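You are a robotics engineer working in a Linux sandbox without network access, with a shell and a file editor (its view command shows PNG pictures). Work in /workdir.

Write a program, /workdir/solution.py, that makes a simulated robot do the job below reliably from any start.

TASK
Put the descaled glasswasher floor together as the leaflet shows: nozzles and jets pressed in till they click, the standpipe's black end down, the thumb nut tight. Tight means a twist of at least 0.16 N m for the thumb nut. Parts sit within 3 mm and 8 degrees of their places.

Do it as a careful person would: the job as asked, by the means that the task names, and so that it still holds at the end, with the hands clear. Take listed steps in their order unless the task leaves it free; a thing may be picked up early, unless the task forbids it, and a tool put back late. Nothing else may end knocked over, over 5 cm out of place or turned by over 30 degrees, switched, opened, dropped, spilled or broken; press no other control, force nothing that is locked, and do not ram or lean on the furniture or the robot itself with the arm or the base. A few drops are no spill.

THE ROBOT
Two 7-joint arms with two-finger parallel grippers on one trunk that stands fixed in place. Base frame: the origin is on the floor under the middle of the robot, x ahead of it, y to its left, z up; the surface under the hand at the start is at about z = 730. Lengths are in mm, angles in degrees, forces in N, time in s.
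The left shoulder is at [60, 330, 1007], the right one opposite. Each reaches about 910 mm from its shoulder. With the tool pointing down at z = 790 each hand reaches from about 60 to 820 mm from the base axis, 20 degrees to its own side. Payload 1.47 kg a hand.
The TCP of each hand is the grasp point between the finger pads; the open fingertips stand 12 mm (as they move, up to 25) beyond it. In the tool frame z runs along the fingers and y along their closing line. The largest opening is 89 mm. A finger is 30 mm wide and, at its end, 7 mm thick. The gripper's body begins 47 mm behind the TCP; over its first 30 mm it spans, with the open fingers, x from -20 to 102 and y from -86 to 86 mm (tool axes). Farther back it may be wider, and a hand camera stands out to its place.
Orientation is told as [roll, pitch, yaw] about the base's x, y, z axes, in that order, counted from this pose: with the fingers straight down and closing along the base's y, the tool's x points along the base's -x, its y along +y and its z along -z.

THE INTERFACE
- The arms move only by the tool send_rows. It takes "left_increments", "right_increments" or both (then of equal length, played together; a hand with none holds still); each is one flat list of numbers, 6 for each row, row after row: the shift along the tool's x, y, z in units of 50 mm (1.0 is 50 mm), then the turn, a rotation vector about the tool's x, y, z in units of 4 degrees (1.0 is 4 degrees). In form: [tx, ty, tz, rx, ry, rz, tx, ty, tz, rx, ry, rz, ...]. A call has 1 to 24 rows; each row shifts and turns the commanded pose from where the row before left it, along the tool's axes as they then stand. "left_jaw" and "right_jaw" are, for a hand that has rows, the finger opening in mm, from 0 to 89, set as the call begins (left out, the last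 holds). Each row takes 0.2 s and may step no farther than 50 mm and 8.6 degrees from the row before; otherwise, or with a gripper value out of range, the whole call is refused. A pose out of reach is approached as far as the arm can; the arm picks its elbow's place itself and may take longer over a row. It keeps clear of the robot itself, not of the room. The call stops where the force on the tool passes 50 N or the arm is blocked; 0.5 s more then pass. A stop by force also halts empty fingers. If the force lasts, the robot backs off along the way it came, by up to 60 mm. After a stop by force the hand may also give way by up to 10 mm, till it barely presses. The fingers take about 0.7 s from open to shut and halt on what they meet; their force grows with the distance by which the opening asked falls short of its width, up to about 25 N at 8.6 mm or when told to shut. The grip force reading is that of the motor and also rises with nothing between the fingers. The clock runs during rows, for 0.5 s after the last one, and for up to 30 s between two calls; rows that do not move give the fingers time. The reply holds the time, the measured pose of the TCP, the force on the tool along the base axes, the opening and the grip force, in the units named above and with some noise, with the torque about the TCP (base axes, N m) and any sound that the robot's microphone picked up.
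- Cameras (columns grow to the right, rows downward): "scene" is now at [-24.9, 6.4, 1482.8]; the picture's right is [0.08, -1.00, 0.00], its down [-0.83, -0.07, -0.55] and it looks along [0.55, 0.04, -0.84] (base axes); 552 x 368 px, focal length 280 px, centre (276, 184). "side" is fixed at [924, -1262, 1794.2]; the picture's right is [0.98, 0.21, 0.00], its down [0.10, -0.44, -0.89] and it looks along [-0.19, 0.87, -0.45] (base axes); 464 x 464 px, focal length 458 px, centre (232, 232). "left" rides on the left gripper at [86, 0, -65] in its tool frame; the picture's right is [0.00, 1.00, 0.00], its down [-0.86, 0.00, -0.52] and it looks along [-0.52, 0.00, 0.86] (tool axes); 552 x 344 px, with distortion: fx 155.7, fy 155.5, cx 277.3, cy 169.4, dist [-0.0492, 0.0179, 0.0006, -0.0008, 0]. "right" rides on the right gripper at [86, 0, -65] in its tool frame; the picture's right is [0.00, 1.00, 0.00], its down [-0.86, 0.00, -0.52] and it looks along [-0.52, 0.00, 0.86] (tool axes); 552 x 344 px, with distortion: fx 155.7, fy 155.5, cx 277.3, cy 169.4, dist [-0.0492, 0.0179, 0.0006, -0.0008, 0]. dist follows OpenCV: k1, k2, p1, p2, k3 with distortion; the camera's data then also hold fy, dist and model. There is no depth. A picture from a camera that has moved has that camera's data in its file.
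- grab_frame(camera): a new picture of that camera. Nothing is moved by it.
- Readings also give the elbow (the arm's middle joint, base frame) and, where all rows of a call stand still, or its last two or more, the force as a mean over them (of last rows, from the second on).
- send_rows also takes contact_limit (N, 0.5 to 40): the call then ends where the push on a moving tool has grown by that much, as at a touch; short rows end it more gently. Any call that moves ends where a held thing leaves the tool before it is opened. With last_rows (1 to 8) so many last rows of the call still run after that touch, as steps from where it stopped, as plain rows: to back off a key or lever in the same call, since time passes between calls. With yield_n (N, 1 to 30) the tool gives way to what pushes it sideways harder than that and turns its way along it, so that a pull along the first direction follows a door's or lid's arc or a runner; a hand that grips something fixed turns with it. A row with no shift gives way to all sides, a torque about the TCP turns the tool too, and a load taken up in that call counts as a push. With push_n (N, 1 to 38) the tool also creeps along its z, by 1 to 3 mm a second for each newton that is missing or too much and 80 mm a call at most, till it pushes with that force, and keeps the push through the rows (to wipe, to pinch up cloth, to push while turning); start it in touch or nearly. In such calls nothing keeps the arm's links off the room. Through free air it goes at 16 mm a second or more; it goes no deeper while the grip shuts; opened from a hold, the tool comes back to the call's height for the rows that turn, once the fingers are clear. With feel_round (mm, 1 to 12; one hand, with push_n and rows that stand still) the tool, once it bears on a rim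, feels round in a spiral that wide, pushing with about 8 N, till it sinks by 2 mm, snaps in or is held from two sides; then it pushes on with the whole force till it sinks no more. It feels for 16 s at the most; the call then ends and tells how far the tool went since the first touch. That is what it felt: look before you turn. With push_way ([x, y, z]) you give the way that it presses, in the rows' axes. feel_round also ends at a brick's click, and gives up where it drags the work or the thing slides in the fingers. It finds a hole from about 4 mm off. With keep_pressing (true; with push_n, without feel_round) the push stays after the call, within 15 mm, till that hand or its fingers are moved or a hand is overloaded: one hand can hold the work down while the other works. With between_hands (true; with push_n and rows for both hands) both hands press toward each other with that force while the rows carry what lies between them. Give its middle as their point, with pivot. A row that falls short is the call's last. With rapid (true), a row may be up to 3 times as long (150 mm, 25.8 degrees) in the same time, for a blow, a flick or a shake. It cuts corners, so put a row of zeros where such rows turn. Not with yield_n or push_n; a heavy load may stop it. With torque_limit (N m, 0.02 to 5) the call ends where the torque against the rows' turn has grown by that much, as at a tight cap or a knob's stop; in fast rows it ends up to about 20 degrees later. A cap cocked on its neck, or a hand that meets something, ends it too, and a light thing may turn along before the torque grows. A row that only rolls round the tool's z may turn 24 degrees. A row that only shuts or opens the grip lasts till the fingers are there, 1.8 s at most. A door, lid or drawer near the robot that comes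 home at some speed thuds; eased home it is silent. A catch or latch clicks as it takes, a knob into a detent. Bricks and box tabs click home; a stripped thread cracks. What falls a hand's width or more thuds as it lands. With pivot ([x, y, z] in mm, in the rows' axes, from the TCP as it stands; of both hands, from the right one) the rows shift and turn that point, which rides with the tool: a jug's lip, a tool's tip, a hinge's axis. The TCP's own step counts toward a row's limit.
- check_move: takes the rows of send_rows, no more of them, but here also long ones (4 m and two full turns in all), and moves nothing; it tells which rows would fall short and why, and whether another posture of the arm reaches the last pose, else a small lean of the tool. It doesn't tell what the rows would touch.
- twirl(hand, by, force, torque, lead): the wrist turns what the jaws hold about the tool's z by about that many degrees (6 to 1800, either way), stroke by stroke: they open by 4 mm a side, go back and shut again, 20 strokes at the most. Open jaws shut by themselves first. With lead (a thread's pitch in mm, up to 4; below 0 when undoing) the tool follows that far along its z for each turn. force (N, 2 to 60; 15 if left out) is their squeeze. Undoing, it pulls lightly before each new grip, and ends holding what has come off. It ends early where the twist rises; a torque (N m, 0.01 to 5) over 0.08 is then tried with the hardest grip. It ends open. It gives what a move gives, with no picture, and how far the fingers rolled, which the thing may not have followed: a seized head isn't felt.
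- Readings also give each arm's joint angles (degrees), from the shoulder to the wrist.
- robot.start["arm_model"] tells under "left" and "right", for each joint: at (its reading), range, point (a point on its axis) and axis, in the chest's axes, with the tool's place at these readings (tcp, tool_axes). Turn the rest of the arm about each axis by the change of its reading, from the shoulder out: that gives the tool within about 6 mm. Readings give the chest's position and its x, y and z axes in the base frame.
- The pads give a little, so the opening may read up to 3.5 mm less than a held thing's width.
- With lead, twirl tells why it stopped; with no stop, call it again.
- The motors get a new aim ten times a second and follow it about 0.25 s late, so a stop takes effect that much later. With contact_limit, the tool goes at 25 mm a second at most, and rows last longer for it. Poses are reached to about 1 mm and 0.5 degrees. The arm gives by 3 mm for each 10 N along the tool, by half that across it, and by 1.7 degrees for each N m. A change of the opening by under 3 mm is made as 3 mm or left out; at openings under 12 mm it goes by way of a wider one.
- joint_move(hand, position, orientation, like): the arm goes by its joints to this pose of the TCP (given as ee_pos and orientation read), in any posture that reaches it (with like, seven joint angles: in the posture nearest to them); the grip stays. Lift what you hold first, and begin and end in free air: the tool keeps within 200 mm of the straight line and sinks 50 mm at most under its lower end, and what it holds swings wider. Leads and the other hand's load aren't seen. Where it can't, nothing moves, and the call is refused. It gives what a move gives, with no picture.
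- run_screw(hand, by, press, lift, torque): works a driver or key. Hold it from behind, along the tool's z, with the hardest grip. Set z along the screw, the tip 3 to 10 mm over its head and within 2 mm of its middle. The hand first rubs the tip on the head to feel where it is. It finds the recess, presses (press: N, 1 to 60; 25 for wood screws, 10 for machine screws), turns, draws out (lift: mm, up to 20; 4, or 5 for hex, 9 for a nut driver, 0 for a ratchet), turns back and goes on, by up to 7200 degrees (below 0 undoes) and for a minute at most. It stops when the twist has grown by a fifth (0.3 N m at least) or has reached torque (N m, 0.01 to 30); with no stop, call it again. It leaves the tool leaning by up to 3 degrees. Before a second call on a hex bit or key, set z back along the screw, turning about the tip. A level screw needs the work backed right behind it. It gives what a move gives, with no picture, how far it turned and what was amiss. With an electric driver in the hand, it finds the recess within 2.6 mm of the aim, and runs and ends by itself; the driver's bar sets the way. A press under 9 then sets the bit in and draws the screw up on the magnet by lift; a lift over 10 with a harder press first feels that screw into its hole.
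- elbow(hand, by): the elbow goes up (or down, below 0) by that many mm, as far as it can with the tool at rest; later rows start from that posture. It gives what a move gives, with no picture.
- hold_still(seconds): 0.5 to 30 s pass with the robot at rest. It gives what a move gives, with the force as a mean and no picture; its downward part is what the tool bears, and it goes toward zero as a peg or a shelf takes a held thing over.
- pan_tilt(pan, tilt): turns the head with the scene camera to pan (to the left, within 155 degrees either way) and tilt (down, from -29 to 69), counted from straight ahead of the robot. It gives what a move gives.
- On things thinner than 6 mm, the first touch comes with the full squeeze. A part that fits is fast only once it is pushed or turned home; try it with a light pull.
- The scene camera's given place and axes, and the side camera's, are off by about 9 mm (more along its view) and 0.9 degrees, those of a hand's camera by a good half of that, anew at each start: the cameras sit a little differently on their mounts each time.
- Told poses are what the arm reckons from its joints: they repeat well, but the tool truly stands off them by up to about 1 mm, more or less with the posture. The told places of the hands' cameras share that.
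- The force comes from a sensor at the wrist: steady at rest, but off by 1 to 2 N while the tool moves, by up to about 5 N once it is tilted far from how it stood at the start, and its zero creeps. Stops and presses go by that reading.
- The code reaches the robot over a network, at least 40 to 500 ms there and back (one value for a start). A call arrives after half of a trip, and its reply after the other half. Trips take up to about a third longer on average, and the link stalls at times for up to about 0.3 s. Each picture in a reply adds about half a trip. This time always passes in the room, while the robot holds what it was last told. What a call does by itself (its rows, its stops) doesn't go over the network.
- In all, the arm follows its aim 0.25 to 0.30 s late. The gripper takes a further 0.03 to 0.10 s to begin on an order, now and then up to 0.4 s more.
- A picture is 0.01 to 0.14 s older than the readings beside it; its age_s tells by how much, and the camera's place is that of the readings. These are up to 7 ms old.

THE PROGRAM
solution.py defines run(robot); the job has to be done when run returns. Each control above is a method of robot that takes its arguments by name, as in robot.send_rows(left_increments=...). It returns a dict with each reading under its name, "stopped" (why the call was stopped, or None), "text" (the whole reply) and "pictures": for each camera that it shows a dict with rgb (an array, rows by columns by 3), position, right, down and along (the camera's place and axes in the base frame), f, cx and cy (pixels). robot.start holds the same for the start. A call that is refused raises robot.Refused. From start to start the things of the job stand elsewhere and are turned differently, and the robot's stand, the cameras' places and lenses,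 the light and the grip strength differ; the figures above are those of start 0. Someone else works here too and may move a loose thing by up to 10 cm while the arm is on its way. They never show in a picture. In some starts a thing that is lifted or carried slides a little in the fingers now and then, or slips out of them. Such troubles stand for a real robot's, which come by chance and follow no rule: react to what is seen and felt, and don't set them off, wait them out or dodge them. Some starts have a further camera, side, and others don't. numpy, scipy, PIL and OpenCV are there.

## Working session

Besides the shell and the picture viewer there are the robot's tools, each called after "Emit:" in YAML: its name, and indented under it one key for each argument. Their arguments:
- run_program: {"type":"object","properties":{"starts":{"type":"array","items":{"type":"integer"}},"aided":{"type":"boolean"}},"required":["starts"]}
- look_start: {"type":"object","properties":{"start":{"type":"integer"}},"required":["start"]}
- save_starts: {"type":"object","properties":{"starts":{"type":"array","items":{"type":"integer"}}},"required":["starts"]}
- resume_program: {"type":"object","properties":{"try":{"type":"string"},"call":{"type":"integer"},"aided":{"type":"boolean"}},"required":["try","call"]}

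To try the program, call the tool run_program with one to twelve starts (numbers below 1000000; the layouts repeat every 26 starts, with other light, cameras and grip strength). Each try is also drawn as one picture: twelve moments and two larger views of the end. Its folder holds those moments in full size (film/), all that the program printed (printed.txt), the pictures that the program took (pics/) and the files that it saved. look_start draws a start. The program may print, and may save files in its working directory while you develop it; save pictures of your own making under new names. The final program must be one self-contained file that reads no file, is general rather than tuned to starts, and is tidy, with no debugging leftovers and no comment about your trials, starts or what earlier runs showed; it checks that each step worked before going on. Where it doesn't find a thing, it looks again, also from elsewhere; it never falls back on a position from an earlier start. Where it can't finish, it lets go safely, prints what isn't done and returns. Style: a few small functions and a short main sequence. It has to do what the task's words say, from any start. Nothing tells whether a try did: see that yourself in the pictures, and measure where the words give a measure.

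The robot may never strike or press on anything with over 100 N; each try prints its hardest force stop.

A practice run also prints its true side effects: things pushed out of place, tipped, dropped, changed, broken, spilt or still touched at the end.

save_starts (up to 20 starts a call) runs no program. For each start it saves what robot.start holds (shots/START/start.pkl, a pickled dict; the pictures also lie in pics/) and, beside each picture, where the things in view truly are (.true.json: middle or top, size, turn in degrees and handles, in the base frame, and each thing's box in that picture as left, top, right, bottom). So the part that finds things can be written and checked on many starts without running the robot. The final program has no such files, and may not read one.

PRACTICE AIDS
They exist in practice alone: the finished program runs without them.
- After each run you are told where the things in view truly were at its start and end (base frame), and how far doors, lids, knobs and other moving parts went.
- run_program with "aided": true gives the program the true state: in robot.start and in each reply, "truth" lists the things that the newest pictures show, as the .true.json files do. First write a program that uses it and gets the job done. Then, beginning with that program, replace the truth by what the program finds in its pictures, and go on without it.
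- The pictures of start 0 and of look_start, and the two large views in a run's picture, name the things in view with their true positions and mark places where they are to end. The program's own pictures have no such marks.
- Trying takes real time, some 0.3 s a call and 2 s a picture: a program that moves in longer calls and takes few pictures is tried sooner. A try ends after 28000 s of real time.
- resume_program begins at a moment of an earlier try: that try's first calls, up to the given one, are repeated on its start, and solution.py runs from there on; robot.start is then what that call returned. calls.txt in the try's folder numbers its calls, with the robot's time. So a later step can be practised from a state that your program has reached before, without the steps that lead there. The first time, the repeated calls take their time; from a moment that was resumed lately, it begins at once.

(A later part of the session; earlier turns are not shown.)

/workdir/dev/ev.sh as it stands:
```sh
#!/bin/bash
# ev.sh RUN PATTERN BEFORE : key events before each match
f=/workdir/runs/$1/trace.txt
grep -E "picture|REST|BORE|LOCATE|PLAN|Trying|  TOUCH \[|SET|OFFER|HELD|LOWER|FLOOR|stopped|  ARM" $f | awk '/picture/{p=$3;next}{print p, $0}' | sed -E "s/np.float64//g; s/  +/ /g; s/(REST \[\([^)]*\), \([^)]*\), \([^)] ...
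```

Emit:
run_program:
  starts: [25,59,36,37,38,39,40,41,42,45,46,47]

```text
start 25: the program ran to its end; ended at 1414 s after 857 calls; force stops 0; side effects: none; picture: runs/031_start25/film.png
truly, at the start (base frame, mm): glasswasher floor middle [564.0, -84.0, 799.0], turned 94.0 degrees; filter cup middle [483.0, -337.0, 750.0], turned -96.0 degrees; strainer lid middle [613.0, -332.0, 741.0], turned 138.0 degrees; filter cup middle [481.0, -544.0, 750.0], turned -33.0 degrees; strainer lid middle [594.0, -504.0, 741.0], turned -154.0 degrees; standpipe middle [520.0, -461.0, 759.0], turned 146.0 degrees; bearing bush middle [785.0, -195.0, 737.0], turned 165.0 degrees; wash arm middle [563.0, 146.0, 739.0], turned -5.0 degrees; spacer middle [697.0, -308.0, 737.0], turned -178.0 degrees; rinse arm middle [754.0, 237.0, 738.0], turned -172.0 degrees; thrust washer middle [450.0, -452.0, 734.0], turned -24.0 degrees; wash nozzle middle [441.0, 313.0, 740.0], turned -65.0 degrees; wash nozzle middle [677.0, 475.0, 740.0], turned 61.0 degrees; wash nozzle middle [623.0, 419.0, 740.0], turned 91.0 degrees; wash nozzle middle [784.0, 361.0, 740.0], turned 135.0 degrees; rinse jet middle [468.0, 411.0, 737.0], turned 168.0 degrees
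truly, at the end (base frame, mm): glasswasher floor middle [564.0, -84.0, 799.0], turned 94.0 degrees; filter cup middle [656.0, -178.0, 757.0], turned -81.0 degrees; strainer lid middle [656.0, -177.0, 781.0], turned 153.0 degrees; filter cup middle [643.0, 21.0, 757.0], turned 27.0 degrees; strainer lid middle [642.0, 22.0, 781.0], turned -109.0 degrees; standpipe middle [474.0, 1.0, 766.0], turned -153.0 degrees; wash arm middle [564.0, -84.0, 809.0], turned -87.0 degrees; spacer middle [564.0, -84.0, 825.0], turned -144.0 degrees; rinse arm middle [564.0, -84.0, 840.0], turned -177.0 degrees; thrust washer middle [564.0, -84.0, 853.0], turned 17.0 degrees; wash nozzle middle [560.0, -24.0, 816.0], turned -64.0 degrees; wash nozzle middle [567.0, -144.0, 816.0], turned 81.0 degrees; wash nozzle middle [570.0, -198.0, 816.0], turned 139.0 degrees; rinse jet middle [676.0, -79.0, 847.0], turned 158.0 degrees; rinse jet middle [452.0, -90.0, 847.0], turned -144.0 degrees; rinse jet middle [509.0, -87.0, 847.0], turned -167.0 degrees
Trying again: the fingers missed the jet

start 59: the program ran to its end; ended at 304 s after 157 calls; force stops 0; side effects: gw cup1 is still touched; picture: runs/031_start59/film.png
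truly, at the start (base frame, mm): glasswasher floor middle [694.0, -11.0, 799.0], turned -175.0 degrees; filter cup middle [613.0, -255.0, 750.0], turned -177.0 degrees; strainer lid middle [461.0, -444.0, 741.0], turned -5.0 degrees; filter cup middle [805.0, -217.0, 750.0], turned 45.0 degrees; strainer lid middle [600.0, -380.0, 741.0], turned 167.0 degrees; standpipe middle [548.0, -278.0, 759.0], turned -154.0 degrees; bearing bush middle [864.0, -440.0, 737.0], turned -70.0 degrees; wash arm middle [642.0, 209.0, 739.0], turned -5.0 degrees; spacer middle [707.0, -245.0, 737.0], turned 0.0 degrees; rinse arm middle [601.0, 292.0, 738.0], turned 3.0 degrees; thrust washer middle [523.0, -204.0, 734.0], turned 169.0 degrees; wash nozzle middle [669.0, 475.0, 740.0], turned -151.0 degrees; wash nozzle middle [790.0, 384.0, 740.0], turned 86.0 degrees; wash nozzle middle [498.0, 502.0, 740.0], turned 3.0 degrees; wash nozzle middle [593.0, 534.0, 740.0], turned -74.0 degrees; rinse jet middle [444.0, 360.0, 737.0], turned 149.0 degrees
truly, at the end (base frame, mm): glasswasher floor middle [694.0, -11.0, 799.0], turned -175.0 degrees; filter cup middle [588.0, 65.0, 757.0], turned -163.0 degrees; strainer lid middle [461.0, -444.0, 741.0], turned -5.0 degrees; filter cup middle [381.0, -450.0, 968.0], turned 18.0 degrees; strainer lid middle [600.0, -380.0, 741.0], turned 167.0 degrees; standpipe middle [611.0, -102.0, 766.0], turned -142.0 degrees; bearing bush middle [864.0, -440.0, 737.0], turned -70.0 degrees; wash arm middle [642.0, 209.0, 739.0], turned -5.0 degrees; spacer middle [707.0, -245.0, 737.0], turned 0.0 degrees; rinse arm middle [601.0, 292.0, 738.0], turned 3.0 degrees; thrust washer middle [523.0, -204.0, 734.0], turned 169.0 degrees; rinse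 jet middle [444.0, 360.0, 737.0], turned 149.0 degrees; rinse jet middle [452.0, 120.0, 737.0], turned 53.0 degrees; thumb nut middle [451.0, -142.0, 738.0], turned -5.0 degrees; nozzle holder middle [610.0, 385.0, 737.0], turned -90.0 degrees; player front shell middle [475.0, 796.0, 737.0], turned 0.0 degrees
Trying again: it found no way there; nothing moved
Trying again: it found no way there; nothing moved
Trying again: it found no way there; nothing moved
Trying again: it found no way there; nothing moved
Trying again: it found no way there; nothing moved
Trying again: it found no way there; nothing moved
Trying again: it found no way there; nothing moved
Trying again: it found no way there; nothing moved
Stopped, as the filter cup gave too much trouble. Not fitted: filter cup, strainer lid, strainer lid, bush, wash arm, nozzle, nozzle, nozzle, nozzle, spacer, rinse arm, jet, jet, jet, jet, washer, thumb nut

start 36: the program ran to its end; ended at 1884 s after 1093 calls; force stops 0; side effects: none; picture: runs/031_start36/film.png
truly, at the start (base frame, mm): glasswasher floor middle [654.0, -41.0, 799.0], turned -90.0 degrees; filter cup middle [524.0, -371.0, 750.0], turned 86.0 degrees; strainer lid middle [488.0, -495.0, 741.0], turned 166.0 degrees; filter cup middle [795.0, -397.0, 750.0], turned -98.0 degrees; strainer lid middle [539.0, -252.0, 741.0], turned 0.0 degrees; standpipe middle [682.0, -285.0, 759.0], turned -158.0 degrees; bearing bush middle [571.0, -452.0, 737.0], turned 3.0 degrees; wash arm middle [631.0, 154.0, 739.0], turned 3.0 degrees; spacer middle [437.0, -213.0, 737.0], turned -49.0 degrees; rinse arm middle [579.0, 236.0, 738.0], turned -1.0 degrees; thrust washer middle [740.0, -286.0, 734.0], turned 152.0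 degrees; wash nozzle middle [498.0, 461.0, 740.0], turned 37.0 degrees; wash nozzle middle [446.0, 402.0, 740.0], turned -64.0 degrees; rinse jet middle [462.0, 166.0, 737.0], turned -171.0 degrees; rinse jet middle [466.0, 292.0, 737.0], turned -47.0 degrees; thumb nut middle [686.0, -449.0, 738.0], turned -169.0 degrees
truly, at the end (base frame, mm): glasswasher floor middle [654.0, -41.0, 799.0], turned -90.0 degrees; filter cup middle [570.0, -142.0, 757.0], turned 101.0 degrees; strainer lid middle [568.0, 58.0, 781.0], turned -149.0 degrees; filter cup middle [568.0, 58.0, 757.0], turned -70.0 degrees; strainer lid middle [570.0, -142.0, 781.0], turned 0.0 degrees; standpipe middle [739.0, -131.0, 766.0], turned -149.0 degrees; bearing bush middle [653.0, -41.0, 792.0], turned 44.0 degrees; wash arm middle [654.0, -41.0, 809.0], turned -90.0 degrees; rinse arm middle [654.0, -42.0, 840.0], turned -1.0 degrees; thrust washer middle [653.0, -42.0, 853.0], turned 168.0 degrees; wash nozzle middle [653.0, 74.0, 816.0], turned 22.0 degrees; wash nozzle middle [655.0, -156.0, 816.0], turned 117.0 degrees; wash nozzle middle [653.0, 19.0, 816.0], turned -81.0 degrees; wash nozzle middle [654.0, -101.0, 816.0], turned -117.0 degrees; rinse jet middle [766.0, -44.0, 847.0], turned 144.0 degrees; rinse jet middle [542.0, -40.0, 847.0], turned -179.0 degrees
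Trying again: the fingers met something at the jet
Trying again: the fingers met something at the jet
Trying again: the fingers met something at the jet
Trying again: the fingers met something at the jet
Trying again: the fingers met something at the jet
Trying again: the fingers met something at the jet

start 37: the program ran to its end; ended at 1438 s after 841 calls; force stops 0; side effects: none; picture: runs/031_start37/film.png
truly, at the start (base frame, mm): glasswasher floor middle [615.0, -100.0, 799.0], turned -90.0 degrees; filter cup middle [465.0, -355.0, 750.0], turned -68.0 degrees; strainer lid middle [687.0, -520.0, 741.0], turned 143.0 degrees; filter cup middle [562.0, -358.0, 750.0], turned 23.0 degrees; strainer lid middle [785.0, -353.0, 741.0], turned 2.0 degrees; standpipe middle [530.0, -487.0, 759.0], turned 178.0 degrees; bearing bush middle [695.0, -324.0, 737.0], turned -175.0 degrees; wash arm middle [594.0, 109.0, 739.0], turned 5.0 degrees; spacer middle [423.0, -190.0, 737.0], turned -119.0 degrees; rinse arm middle [714.0, 182.0, 738.0], turned 0.0 degrees; thrust washer middle [586.0, -421.0, 734.0], turned -94.0 degrees; wash nozzle middle [769.0, 263.0, 740.0], turned 3.0 degrees; wash nozzle middle [553.0, 374.0, 739.0], turned -3.0 degrees; wash nozzle middle [555.0, 195.0, 740.0], turned -159.0 degrees; wash nozzle middle [486.0, 366.0, 740.0], turned -91.0 degrees; rinse jet middle [613.0, 387.0, 737.0], turned 138.0 degrees
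truly, at the end (base frame, mm): glasswasher floor middle [615.0, -100.0, 799.0], turned -90.0 degrees; filter cup middle [529.0, -1.0, 757.0], turned -39.0 degrees; strainer lid middle [530.0, -200.0, 781.0], turned 173.0 degrees; filter cup middle [530.0, -200.0, 757.0], turned 38.0 degrees; strainer lid middle [529.0, 0.0, 781.0], turned 32.0 degrees; standpipe middle [700.0, -190.0, 766.0], turned -149.0 degrees; bearing bush middle [614.0, -100.0, 792.0], turned -155.0 degrees; wash arm middle [614.0, -100.0, 809.0], turned 89.0 degrees; rinse arm middle [615.0, -101.0, 840.0], turned -2.0 degrees; thrust washer middle [615.0, -100.0, 853.0], turned -78.0 degrees; wash nozzle middle [615.0, -40.0, 816.0], turned 1.0 degrees; wash nozzle middle [612.0, -215.0, 816.0], turned 46.0 degrees; wash nozzle middle [613.0, -160.0, 816.0], turned -127.0 degrees; rinse jet middle [727.0, -104.0, 847.0], turned -177.0 degrees; rinse jet middle [560.0, -99.0, 847.0], turned 176.0 degrees; rinse jet middle [503.0, -98.0, 847.0], turned 172.0 degrees
Trying again: the standpipe is not where it was

start 38: the program ran to its end; ended at 1343 s after 818 calls; force stops 0; side effects: none; picture: runs/031_start38/film.png
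truly, at the start (base frame, mm): glasswasher floor middle [558.0, 61.0, 799.0], turned -87.0 degrees; filter cup middle [480.0, -205.0, 750.0], turned -58.0 degrees; strainer lid middle [574.0, -191.0, 741.0], turned -88.0 degrees; filter cup middle [533.0, -350.0, 750.0], turned 161.0 degrees; strainer lid middle [443.0, -389.0, 741.0], turned -4.0 degrees; standpipe middle [421.0, -292.0, 759.0], turned -126.0 degrees; bearing bush middle [682.0, -274.0, 737.0], turned -105.0 degrees; wash arm middle [555.0, 265.0, 739.0], turned 2.0 degrees; spacer middle [813.0, -377.0, 737.0], turned 171.0 degrees; rinse arm middle [543.0, 355.0, 738.0], turned 1.0 degrees; thrust washer middle [401.0, -199.0, 734.0], turned -105.0 degrees; wash nozzle middle [739.0, 496.0, 740.0], turned 112.0 degrees; wash nozzle middle [372.0, 380.0, 740.0], turned 89.0 degrees; rinse jet middle [580.0, 526.0, 737.0], turned 63.0 degrees; rinse jet middle [384.0, 267.0, 737.0], turned -50.0 degrees; rinse jet middle [392.0, 433.0, 737.0], turned 106.0 degrees
truly, at the end (base frame, mm): glasswasher floor middle [558.0, 61.0, 799.0], turned -87.0 degrees; filter cup middle [479.0, -44.0, 757.0], turned -43.0 degrees; strainer lid middle [479.0, -44.0, 781.0], turned -73.0 degrees; filter cup middle [468.0, 156.0, 757.0], turned -151.0 degrees; strainer lid middle [468.0, 155.0, 781.0], turned 56.0 degrees; standpipe middle [648.0, -24.0, 766.0], turned -104.0 degrees; bearing bush middle [558.0, 61.0, 792.0], turned -60.0 degrees; wash arm middle [557.0, 61.0, 809.0], turned -86.0 degrees; rinse arm middle [558.0, 61.0, 840.0], turned 2.0 degrees; wash nozzle middle [566.0, -54.0, 816.0], turned 103.0 degrees; wash nozzle middle [562.0, 1.0, 816.0], turned 78.0 degrees; wash nozzle middle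 [553.0, 121.0, 816.0], turned 131.0 degrees; rinse jet middle [446.0, 58.0, 847.0], turned -174.0 degrees; rinse jet middle [613.0, 63.0, 847.0], turned -173.0 degrees; rinse jet middle [503.0, 59.0, 847.0], turned -177.0 degrees; rinse jet middle [670.0, 65.0, 847.0], turned 157.0 degrees
Trying again: there is no place to look from

start 39: the program ran to its end; ended at 1548 s after 798 calls; force stops 0; side effects: none; picture: runs/031_start39/film.png
truly, at the start (base frame, mm): glasswasher floor middle [583.0, -165.0, 799.0], turned -87.0 degrees; filter cup middle [482.0, -604.0, 750.0], turned -165.0 degrees; strainer lid middle [506.0, -497.0, 741.0], turned -28.0 degrees; filter cup middle [681.0, -394.0, 750.0], turned -93.0 degrees; strainer lid middle [597.0, -552.0, 741.0], turned -45.0 degrees; standpipe middle [846.0, -570.0, 759.0], turned -77.0 degrees; bearing bush middle [757.0, -375.0, 737.0], turned -123.0 degrees; wash arm middle [583.0, 56.0, 739.0], turned -9.0 degrees; spacer middle [582.0, -448.0, 737.0], turned 76.0 degrees; rinse arm middle [615.0, 133.0, 738.0], turned 0.0 degrees; thrust washer middle [600.0, -365.0, 734.0], turned 162.0 degrees; wash nozzle middle [475.0, 208.0, 740.0], turned 15.0 degrees; wash nozzle middle [463.0, 293.0, 740.0], turned 113.0 degrees; wash nozzle middle [432.0, 197.0, 740.0], turned -58.0 degrees; rinse jet middle [426.0, 147.0, 737.0], turned 9.0 degrees; rinse jet middle [653.0, 345.0, 737.0], turned 77.0 degrees
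truly, at the end (base frame, mm): glasswasher floor middle [583.0, -166.0, 799.0], turned -87.0 degrees; filter cup middle [493.0, -69.0, 757.0], turned -104.0 degrees; strainer lid middle [493.0, -69.0, 781.0], turned 18.0 degrees; filter cup middle [502.0, -269.0, 757.0], turned -78.0 degrees; strainer lid middle [503.0, -269.0, 781.0], turned -15.0 degrees; standpipe middle [673.0, -251.0, 766.0], turned -62.0 degrees; bearing bush middle [583.0, -165.0, 792.0], turned -107.0 degrees; wash arm middle [582.0, -166.0, 809.0], turned 92.0 degrees; spacer middle [583.0, -166.0, 825.0], turned 112.0 degrees; rinse arm middle [583.0, -165.0, 840.0], turned 1.0 degrees; thrust washer middle [583.0, -166.0, 853.0], turned -151.0 degrees; wash nozzle middle [580.0, -106.0, 816.0], turned 14.0 degrees; wash nozzle middle [578.0, -51.0, 816.0], turned 159.0 degrees; wash nozzle middle [587.0, -281.0, 816.0], turned -100.0 degrees; wash nozzle middle [585.0, -226.0, 816.0], turned 157.0 degrees; rinse jet middle [528.0, -166.0, 847.0], turned -171.0 degrees
Trying again: the jet is not where it was

start 40: the program ran to its end; ended at 1280 s after 782 calls; force stops 0; side effects: none; picture: runs/031_start40/film.png
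truly, at the start (base frame, mm): glasswasher floor middle [557.0, 58.0, 799.0], turned 171.0 degrees; filter cup middle [682.0, -175.0, 750.0], turned -41.0 degrees; strainer lid middle [516.0, -159.0, 741.0], turned -7.0 degrees; filter cup middle [427.0, -189.0, 750.0], turned -61.0 degrees; strainer lid middle [465.0, -307.0, 741.0], turned 137.0 degrees; standpipe middle [337.0, -300.0, 759.0], turned -63.0 degrees; bearing bush middle [439.0, -396.0, 737.0], turned -148.0 degrees; wash arm middle [337.0, 83.0, 739.0], turned -87.0 degrees; spacer middle [704.0, -329.0, 737.0], turned 53.0 degrees; rinse arm middle [416.0, 280.0, 738.0], turned -2.0 degrees; thrust washer middle [530.0, -234.0, 734.0], turned 111.0 degrees; wash nozzle middle [593.0, 252.0, 740.0], turned -158.0 degrees; wash nozzle middle [314.0, 329.0, 740.0], turned 28.0 degrees; wash nozzle middle [573.0, 338.0, 740.0], turned -76.0 degrees; wash nozzle middle [424.0, 342.0, 740.0], turned -137.0 degrees; rinse jet middle [615.0, 386.0, 737.0], turned 129.0 degrees
truly, at the end (base frame, mm): glasswasher floor middle [557.0, 58.0, 799.0], turned 171.0 degrees; filter cup middle [669.0, 126.0, 757.0], turned -19.0 degrees; strainer lid middle [670.0, 126.0, 781.0], turned 8.0 degrees; filter cup middle [472.0, 158.0, 757.0], turned -30.0 degrees; strainer lid middle [472.0, 157.0, 781.0], turned -178.0 degrees; standpipe middle [455.0, -12.0, 766.0], turned -19.0 degrees; bearing bush middle [557.0, 58.0, 792.0], turned -86.0 degrees; wash arm middle [557.0, 58.0, 809.0], turned -11.0 degrees; spacer middle [557.0, 58.0, 825.0], turned 92.0 degrees; rinse arm middle [556.0, 58.0, 840.0], turned -98.0 degrees; thrust washer middle [556.0, 58.0, 853.0], turned 112.0 degrees; wash nozzle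 middle [670.0, 37.0, 816.0], turned -63.0 degrees; wash nozzle middle [616.0, 47.0, 816.0], turned -25.0 degrees; wash nozzle middle [444.0, 80.0, 816.0], turned 3.0 degrees; wash nozzle middle [498.0, 70.0, 816.0], turned -58.0 degrees; rinse jet middle [549.0, 3.0, 847.0], turned 110.0 degrees

start 41: the program ran to its end; ended at 1439 s after 853 calls; force stops 0; side effects: none; picture: runs/031_start41/film.png
truly, at the start (base frame, mm): glasswasher floor middle [662.0, -72.0, 799.0], turned -177.0 degrees; filter cup middle [822.0, -388.0, 750.0], turned -37.0 degrees; strainer lid middle [492.0, -375.0, 741.0], turned 92.0 degrees; filter cup middle [641.0, -270.0, 750.0], turned -26.0 degrees; strainer lid middle [572.0, -366.0, 741.0], turned -87.0 degrees; standpipe middle [650.0, -368.0, 759.0], turned 65.0 degrees; bearing bush middle [654.0, -470.0, 737.0], turned -53.0 degrees; wash arm middle [628.0, 144.0, 739.0], turned 3.0 degrees; spacer middle [764.0, -282.0, 737.0], turned 68.0 degrees; rinse arm middle [587.0, 247.0, 738.0], turned -174.0 degrees; thrust washer middle [561.0, -459.0, 734.0], turned -50.0 degrees; wash nozzle middle [611.0, 442.0, 740.0], turned 109.0 degrees; wash nozzle middle [440.0, 162.0, 740.0], turned 154.0 degrees; wash nozzle middle [569.0, 421.0, 740.0], turned -96.0 degrees; wash nozzle middle [510.0, 458.0, 740.0], turned 24.0 degrees; rinse jet middle [439.0, -96.0, 737.0], turned -137.0 degrees
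truly, at the end (base frame, mm): glasswasher floor middle [662.0, -72.0, 799.0], turned -177.0 degrees; filter cup middle [756.0, 19.0, 757.0], turned -11.0 degrees; strainer lid middle [756.0, 19.0, 781.0], turned 166.0 degrees; filter cup middle [556.0, 8.0, 757.0], turned 11.0 degrees; strainer lid middle [557.0, 8.0, 781.0], turned -57.0 degrees; standpipe middle [577.0, -162.0, 766.0], turned 81.0 degrees; bearing bush middle [661.0, -72.0, 792.0], turned -15.0 degrees; wash arm middle [662.0, -71.0, 809.0], turned 4.0 degrees; spacer middle [662.0, -72.0, 825.0], turned 98.0 degrees; rinse arm middle [662.0, -72.0, 840.0], turned 95.0 degrees; thrust washer middle [661.0, -72.0, 853.0], turned -36.0 degrees; wash nozzle middle [722.0, -67.0, 816.0], turned 7.0 degrees; wash nozzle middle [547.0, -80.0, 816.0], turned 24.0 degrees; wash nozzle middle [602.0, -76.0, 816.0], turned 166.0 degrees; wash nozzle middle [776.0, -62.0, 816.0], turned -78.0 degrees; rinse jet middle [672.0, -183.0, 847.0], turned 86.0 degrees
Trying again: the bush is not where it was

start 42: the program ran to its end; ended at 1498 s after 796 calls; force stops 0; side effects: none; picture: runs/031_start42/film.png
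truly, at the start (base frame, mm): glasswasher floor middle [635.0, -82.0, 799.0], turned -91.0 degrees; filter cup middle [620.0, -400.0, 750.0], turned 176.0 degrees; strainer lid middle [540.0, -464.0, 741.0], turned 154.0 degrees; filter cup middle [713.0, -414.0, 750.0], turned -13.0 degrees; strainer lid middle [570.0, -562.0, 741.0], turned 79.0 degrees; standpipe middle [749.0, -523.0, 759.0], turned 143.0 degrees; bearing bush middle [783.0, -268.0, 737.0], turned 85.0 degrees; wash arm middle [674.0, 118.0, 739.0], turned 1.0 degrees; spacer middle [515.0, -338.0, 737.0], turned 41.0 degrees; rinse arm middle [665.0, 183.0, 738.0], turned 0.0 degrees; thrust washer middle [836.0, -165.0, 734.0], turned 27.0 degrees; wash nozzle middle [654.0, 226.0, 740.0], turned 129.0 degrees; wash nozzle middle [491.0, 308.0, 740.0], turned -31.0 degrees; wash nozzle middle [792.0, 377.0, 740.0], turned 131.0 degrees; rinse jet middle [502.0, 129.0, 737.0], turned 136.0 degrees; rinse jet middle [564.0, 425.0, 737.0], turned -160.0 degrees
truly, at the end (base frame, mm): glasswasher floor middle [635.0, -82.0, 799.0], turned -91.0 degrees; filter cup middle [548.0, -181.0, 757.0], turned -167.0 degrees; strainer lid middle [549.0, -181.0, 781.0], turned -176.0 degrees; filter cup middle [551.0, 19.0, 757.0], turned 16.0 degrees; strainer lid middle [551.0, 19.0, 781.0], turned 139.0 degrees; standpipe middle [719.0, -174.0, 766.0], turned 177.0 degrees; bearing bush middle [635.0, -82.0, 792.0], turned 143.0 degrees; wash arm middle [635.0, -82.0, 809.0], turned -90.0 degrees; spacer middle [635.0, -83.0, 825.0], turned 72.0 degrees; rinse arm middle [635.0, -83.0, 840.0], turned -1.0 degrees; thrust washer middle [635.0, -83.0, 853.0], turned 43.0 degrees; wash nozzle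 middle [635.0, -142.0, 816.0], turned -158.0 degrees; wash nozzle middle [635.0, -197.0, 816.0], turned 55.0 degrees; wash nozzle middle [635.0, -22.0, 816.0], turned 128.0 degrees; rinse jet middle [523.0, -81.0, 847.0], turned -173.0 degrees; rinse jet middle [580.0, -82.0, 847.0], turned 178.0 degrees

start 45: the program ran to its end; ended at 1415 s after 800 calls; force stops 0; side effects: none; picture: runs/031_start45/film.png
truly, at the start (base frame, mm): glasswasher floor middle [600.0, -96.0, 799.0], turned -92.0 degrees; filter cup middle [826.0, -290.0, 750.0], turned 123.0 degrees; strainer lid middle [669.0, -303.0, 741.0], turned 88.0 degrees; filter cup middle [574.0, -347.0, 750.0], turned 14.0 degrees; strainer lid middle [712.0, -380.0, 741.0], turned 1.0 degrees; standpipe middle [603.0, -553.0, 759.0], turned -160.0 degrees; bearing bush middle [466.0, -297.0, 737.0], turned -41.0 degrees; wash arm middle [623.0, 108.0, 739.0], turned 4.0 degrees; spacer middle [622.0, -457.0, 737.0], turned -17.0 degrees; rinse arm middle [596.0, 177.0, 738.0], turned -2.0 degrees; thrust washer middle [500.0, -454.0, 734.0], turned -55.0 degrees; wash nozzle middle [508.0, 311.0, 740.0], turned -84.0 degrees; wash nozzle middle [689.0, 426.0, 740.0], turned 42.0 degrees; wash nozzle middle [448.0, 123.0, 740.0], turned 39.0 degrees; wash nozzle middle [458.0, 293.0, 740.0], turned 40.0 degrees; rinse jet middle [711.0, 229.0, 737.0], turned -71.0 degrees
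truly, at the end (base frame, mm): glasswasher floor middle [600.0, -96.0, 799.0], turned -92.0 degrees; filter cup middle [518.0, 7.0, 757.0], turned 153.0 degrees; strainer lid middle [512.0, -193.0, 781.0], turned 103.0 degrees; filter cup middle [513.0, -193.0, 757.0], turned 29.0 degrees; strainer lid middle [518.0, 6.0, 781.0], turned 35.0 degrees; standpipe middle [683.0, -188.0, 766.0], turned -122.0 degrees; bearing bush middle [599.0, -96.0, 792.0], turned -8.0 degrees; wash arm middle [599.0, -96.0, 809.0], turned 87.0 degrees; spacer middle [599.0, -96.0, 825.0], turned 31.0 degrees; rinse arm middle [600.0, -96.0, 840.0], turned -2.0 degrees; thrust washer middle [600.0, -96.0, 853.0], turned -25.0 degrees; wash nozzle middle [602.0, -36.0, 816.0], turned -87.0 degrees; wash nozzle middle [594.0, -211.0, 816.0], turned 25.0 degrees; wash nozzle middle [596.0, -156.0, 816.0], turned 41.0 degrees; rinse jet middle [655.0, -98.0, 847.0], turned -172.0 degrees; rinse jet middle [545.0, -94.0, 847.0], turned -100.0 degrees
Trying again: the jet is not where it was

start 46: the program ran to its end; ended at 1390 s after 858 calls; force stops 0; side effects: none; picture: runs/031_start46/film.png
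truly, at the start (base frame, mm): glasswasher floor middle [630.0, -101.0, 799.0], turned -89.0 degrees; filter cup middle [394.0, -191.0, 750.0], turned 48.0 degrees; strainer lid middle [414.0, -315.0, 741.0], turned -39.0 degrees; filter cup middle [590.0, -466.0, 750.0], turned -177.0 degrees; strainer lid middle [474.0, -521.0, 741.0], turned 16.0 degrees; standpipe middle [404.0, -433.0, 759.0], turned -162.0 degrees; bearing bush middle [494.0, -348.0, 737.0], turned 15.0 degrees; wash arm middle [563.0, 100.0, 739.0], turned -1.0 degrees; spacer middle [745.0, -305.0, 737.0], turned -121.0 degrees; rinse arm middle [715.0, 167.0, 738.0], turned 177.0 degrees; thrust washer middle [643.0, -606.0, 734.0], turned 69.0 degrees; wash nozzle middle [402.0, 246.0, 740.0], turned -3.0 degrees; wash nozzle middle [489.0, 187.0, 740.0], turned 118.0 degrees; rinse jet middle [402.0, -47.0, 737.0], turned 87.0 degrees; rinse jet middle [522.0, 381.0, 737.0], turned -133.0 degrees; rinse jet middle [410.0, 396.0, 737.0], turned -178.0 degrees
truly, at the end (base frame, mm): glasswasher floor middle [630.0, -101.0, 799.0], turned -89.0 degrees; filter cup middle [543.0, -2.0, 757.0], turned 46.0 degrees; strainer lid middle [543.0, -2.0, 781.0], turned -9.0 degrees; filter cup middle [547.0, -202.0, 757.0], turned -148.0 degrees; strainer lid middle [548.0, -202.0, 781.0], turned 60.0 degrees; standpipe middle [716.0, -190.0, 766.0], turned -92.0 degrees; bearing bush middle [630.0, -100.0, 792.0], turned 31.0 degrees; wash arm middle [629.0, -100.0, 809.0], turned 90.0 degrees; spacer middle [629.0, -101.0, 825.0], turned -161.0 degrees; rinse arm middle [630.0, -101.0, 840.0], turned 180.0 degrees; thrust washer middle [630.0, -101.0, 853.0], turned 102.0 degrees; wash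 nozzle middle [629.0, -40.0, 816.0], turned -51.0 degrees; wash nozzle middle [629.0, -161.0, 816.0], turned 71.0 degrees; wash nozzle middle [629.0, -216.0, 816.0], turned -63.0 degrees; rinse jet middle [518.0, -101.0, 847.0], turned -175.0 degrees; rinse jet middle [742.0, -102.0, 847.0], turned -166.0 degrees

start 47: the program ran to its end; ended at 1725 s after 1042 calls; force stops 0; side effects: none; picture: runs/031_start47/film.png
truly, at the start (base frame, mm): glasswasher floor middle [615.0, -150.0, 799.0], turned -90.0 degrees; filter cup middle [681.0, -545.0, 750.0], turned -1.0 degrees; strainer lid middle [522.0, -487.0, 741.0], turned 167.0 degrees; filter cup middle [543.0, -377.0, 750.0], turned -65.0 degrees; strainer lid middle [638.0, -399.0, 741.0], turned 80.0 degrees; standpipe middle [587.0, -684.0, 759.0], turned -1.0 degrees; bearing bush middle [667.0, -485.0, 737.0], turned -97.0 degrees; wash arm middle [557.0, 59.0, 739.0], turned -178.0 degrees; spacer middle [447.0, -334.0, 737.0], turned -29.0 degrees; rinse arm middle [615.0, 133.0, 738.0], turned 0.0 degrees; thrust washer middle [531.0, -597.0, 734.0], turned 134.0 degrees; wash nozzle middle [493.0, 349.0, 740.0], turned 149.0 degrees; wash nozzle middle [819.0, 178.0, 740.0], turned 7.0 degrees; wash nozzle middle [607.0, 322.0, 740.0], turned -62.0 degrees; rinse jet middle [593.0, 387.0, 737.0], turned 82.0 degrees; rinse jet middle [555.0, 177.0, 737.0], turned -162.0 degrees
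truly, at the end (base frame, mm): glasswasher floor middle [556.0, -153.0, 799.0], turned -94.0 degrees; filter cup middle [464.0, -246.0, 757.0], turned 29.0 degrees; strainer lid middle [465.0, -246.0, 781.0], turned -162.0 degrees; filter cup middle [479.0, -47.0, 757.0], turned -35.0 degrees; strainer lid middle [480.0, -47.0, 781.0], turned 110.0 degrees; standpipe middle [635.0, -250.0, 766.0], turned 47.0 degrees; bearing bush middle [556.0, -153.0, 792.0], turned -55.0 degrees; wash arm middle [556.0, -153.0, 809.0], turned -95.0 degrees; spacer middle [556.0, -153.0, 825.0], turned -93.0 degrees; rinse arm middle [556.0, -154.0, 840.0], turned -4.0 degrees; thrust washer middle [556.0, -153.0, 853.0], turned -166.0 degrees; wash nozzle middle [561.0, -93.0, 816.0], turned 143.0 degrees; wash nozzle middle [545.0, -268.0, 816.0], turned 19.0 degrees; wash nozzle middle [566.0, -38.0, 816.0], turned -69.0 degrees; wash nozzle middle [550.0, -213.0, 816.0], turned -155.0 degrees; rinse jet middle [668.0, -163.0, 847.0], turned 169.0 degrees
Trying again: the fingers missed the nozzle
Trying again: the fingers missed the nozzle
Trying again: the fingers met something at the jet
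Trying again: it found no way there; nothing moved
```

```bash
cd /workdir/dev; f(){ sed -E 's/; the commanded pose.*//; s/the force on the tool changed by as much as was asked/TOUCH/; s/np.float64//g' | cut -c1-220; }; grep -B16 -m1 "Trying" ../runs/031_start59/trace.txt | sed -E 's/ F \[[^]]*\]//' | f; echo == 47; grep -B5 -A8 "no way there" ../runs/031_start47/trace.txt | sed -E 's/ F \[[^]]*\]//' | f;  echo == 36; ./ev.sh 031_start36 "met something" 5 | grep -v REST | cut -c1-140
```

```text
  . r 184.5 [ 775.54 -194.71  821.6 ] h-41 [-20. -23.] w 69.6 J [6, 52, 17, 70, -51, 51, 87] ez 1145 
  . r 186.3 [ 775.54 -193.21  821.9 ] h-41 [-20. -23.] w 69.6 J [6, 52, 17, 70, -51, 52, 87] ez 1145 
  . picture 20
  LOCATE filter cup 0 [ 802.93 -218.71    0.  ] [0.59] 730.0
PLANS [(6.8)]
PLAN filter cup 0 right lean 40 h 15 gap 16 0.0 ((6.8), 40, (-100, -85), 30)
  WAY 0 0 0
  . r 189.5 [ 798.04 -219.81  842.3 ] h15 [ 10. -39.] w 63.6 J [-20, 50, 31, 88, -58, 11, 32] ez 1158 
  . r 190.5 [ 798.14 -219.71  842.6 ] h15 [ 10. -39.] w 63.6 J [-20, 50, 31, 88, -58, 11, 32] ez 1158 
  . picture 21
  LOCATE filter cup 0 [ 803.39 -219.71    0.  ] [0.53] 730.0
  . r 191.6 [ 798.34 -220.91  816.9 ] h15 [ 10. -38.] w 63.6 J [-19, 53, 30, 86, -62, 10, 35] ez 1144 
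  . r 193.4 [ 798.84 -220.91  787.9 ] h15 [ 10. -39.] w 63.6 J [-16, 56, 26, 84, -64, 7, 38] ez 1128 
  . r 195.1 [ 798.64 -220.71  787.6 ] h15 [ 10. -39.] w 48.0 J [-16, 56, 26, 84, -64, 7, 38] ez 1128 
  WAY 0 0 0
  . r 198.1 [ 399.14 -449.41 1000.1 ] h0 [-0.  0.] w 48.0 J [-135, 39, 129, 131, -30, 77, 8] ez 1254 
Trying again: it found no way there; nothing moved
== 47
  . l 1321.5 [550.66 181.72 759.6 ] h-73 [-38. -11.] w 20.1 J [-60, 60, 60, 129, -39, 14, -52] ez 1130 
SET DOWN 560.0 130.0 90
  WAY 25 0 0
  . l 1324.7 [550.36 181.42 784.4 ] h-73 [-38. -11.] w 20.1 J [-63, 58, 65, 130, -38, 17, -52] ez 1142 
  . l 1327.7 [399.76 450.32 999.  ] h0 [-0.  0.] w 20.1 J [-139, 35, 131, 131, -26, 76, 4] ez 1265 
Trying again: it found no way there; nothing moved
  . l 1328.6 [400.16 450.42 999.2 ] h0 [-0.  0.] w 20.1 J [-139, 36, 131, 131, -26, 76, 4] ez 1265 
SET DOWN 520.0 490.0 150
  WAY 0 0 0
  . l 1333.8 [516.66 484.02 773.7 ] h60 [ 34. -20.] w 20.1 J [-142, -28, 127, 135, -86, 8, 137] ez 1249 
  . l 1335.9 [517.56 483.72 759.5 ] h60 [ 34. -20.] w 20.1 J [-143, -32, 127, 133, -89, 6, 142] ez 1238 ["stopped in row 6 (left hand): TOUCH
  . l 1337.2 [516.46 484.12 759.5 ] h60 [ 34. -20.] w 31.9 J [-143, -32, 127, 133, -90, 6, 143] ez 1238 
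  WAY 25 0 0
  . l 1338.2 [516.46 484.02 784.  ] h60 [ 34. -20.] w 31.9 J [-141, -26, 125, 136, -83, 9, 132] ez 1257 
== 36
79 PLANS [(7.0)]
79 PLAN jet 90 left lean 0 h 134 gap 10 4.8 ((2.2), 10, (55, 0), (399.7454618304586))
80 LOCATE jet 90 [465.74 294.11 134.23] [0.91] 730.0
80 . l 1034.5 [478.41 281.69 761. ] h-46 [-0. -0.] F [ 0.4 0.3 -0.4] w 17.1 ["stopped in row 7 (left hand): TOUCH
80 Trying again: the fingers met something at the jet
--
87 PLANS [(5.0)]
87 PLAN jet 90 left lean 0 h 134 gap 10 2.8 ((2.2), 10, (55, 0), (399.7454618304586))
88 LOCATE jet 90 [465.73 294.16 134.23] [0.86] 730.0
88 . l 1086.7 [478.51 280.69 760.8 ] h-46 [ 0. -0.] F [0.9 0.5 0.9] w 17.1 ["stopped in row 7 (left hand): TOUCH
88 Trying again: the fingers met something at the jet
--
97 PLANS [(5.0)]
97 PLAN jet 90 left lean 0 h 135 gap 10 2.8 ((2.2), 10, (55, 0), (399.7454618304586))
98 LOCATE jet 90 [465.74 294.13 134.88] [0.92] 730.0
98 . l 1156.7 [478.51 281.29 760.4 ] h-45 [ 0. -0.] F [1.1 0.4 0.1] w 16.8 ["stopped in row 7 (left hand): TOUCH
98 Trying again: the fingers met something at the jet
--
109 PLANS [(4.1)]
109 PLAN jet 90 left lean 0 h 134 gap 16 1.9 ((2.2), 10, (55, 0), (399.7454618304586))
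110 LOCATE jet 90 [465.77 294.02 132.53] [0.88] 730.0
110 . l 1240.6 [478.81 280.89 761.1 ] h-47 [ 0. -0.] F [0.2 0.8 0.4] w 22.8 ["stopped in row 6 (left hand): TOUCH
110 Trying again: the fingers met something at the jet
--
123 PLANS [(4.0)]
123 PLAN jet 90 left lean 0 h 132 gap 16 1.8 ((2.2), 10, (55, 0), (399.7454618304586))
124 LOCATE jet 90 [465.72 294. 134.26] [0.87] 730.0
124 . l 1342.5 [478.81 281.09 760.8 ] h-46 [-0. -0.] F [0.5 0.4 0.3] w 23.1 ["stopped in row 6 (left hand): TOUCH
124 Trying again: the fingers met something at the jet
--
137 PLANS [(4.2)]
137 PLAN jet 90 left lean 0 h 136 gap 16 1.9 ((2.2), 10, (55, 0), (399.7454618304586))
138 LOCATE jet 90 [465.67 293.79 133.04] [0.9] 730.0
138 . l 1440.8 [478.01 280.29 760.1 ] h-47 [-0. -0.] F [0.3 0.7 0.3] w 22.8 ["stopped in row 6 (left hand): TOUCH
138 Trying again: the fingers met something at the jet
```

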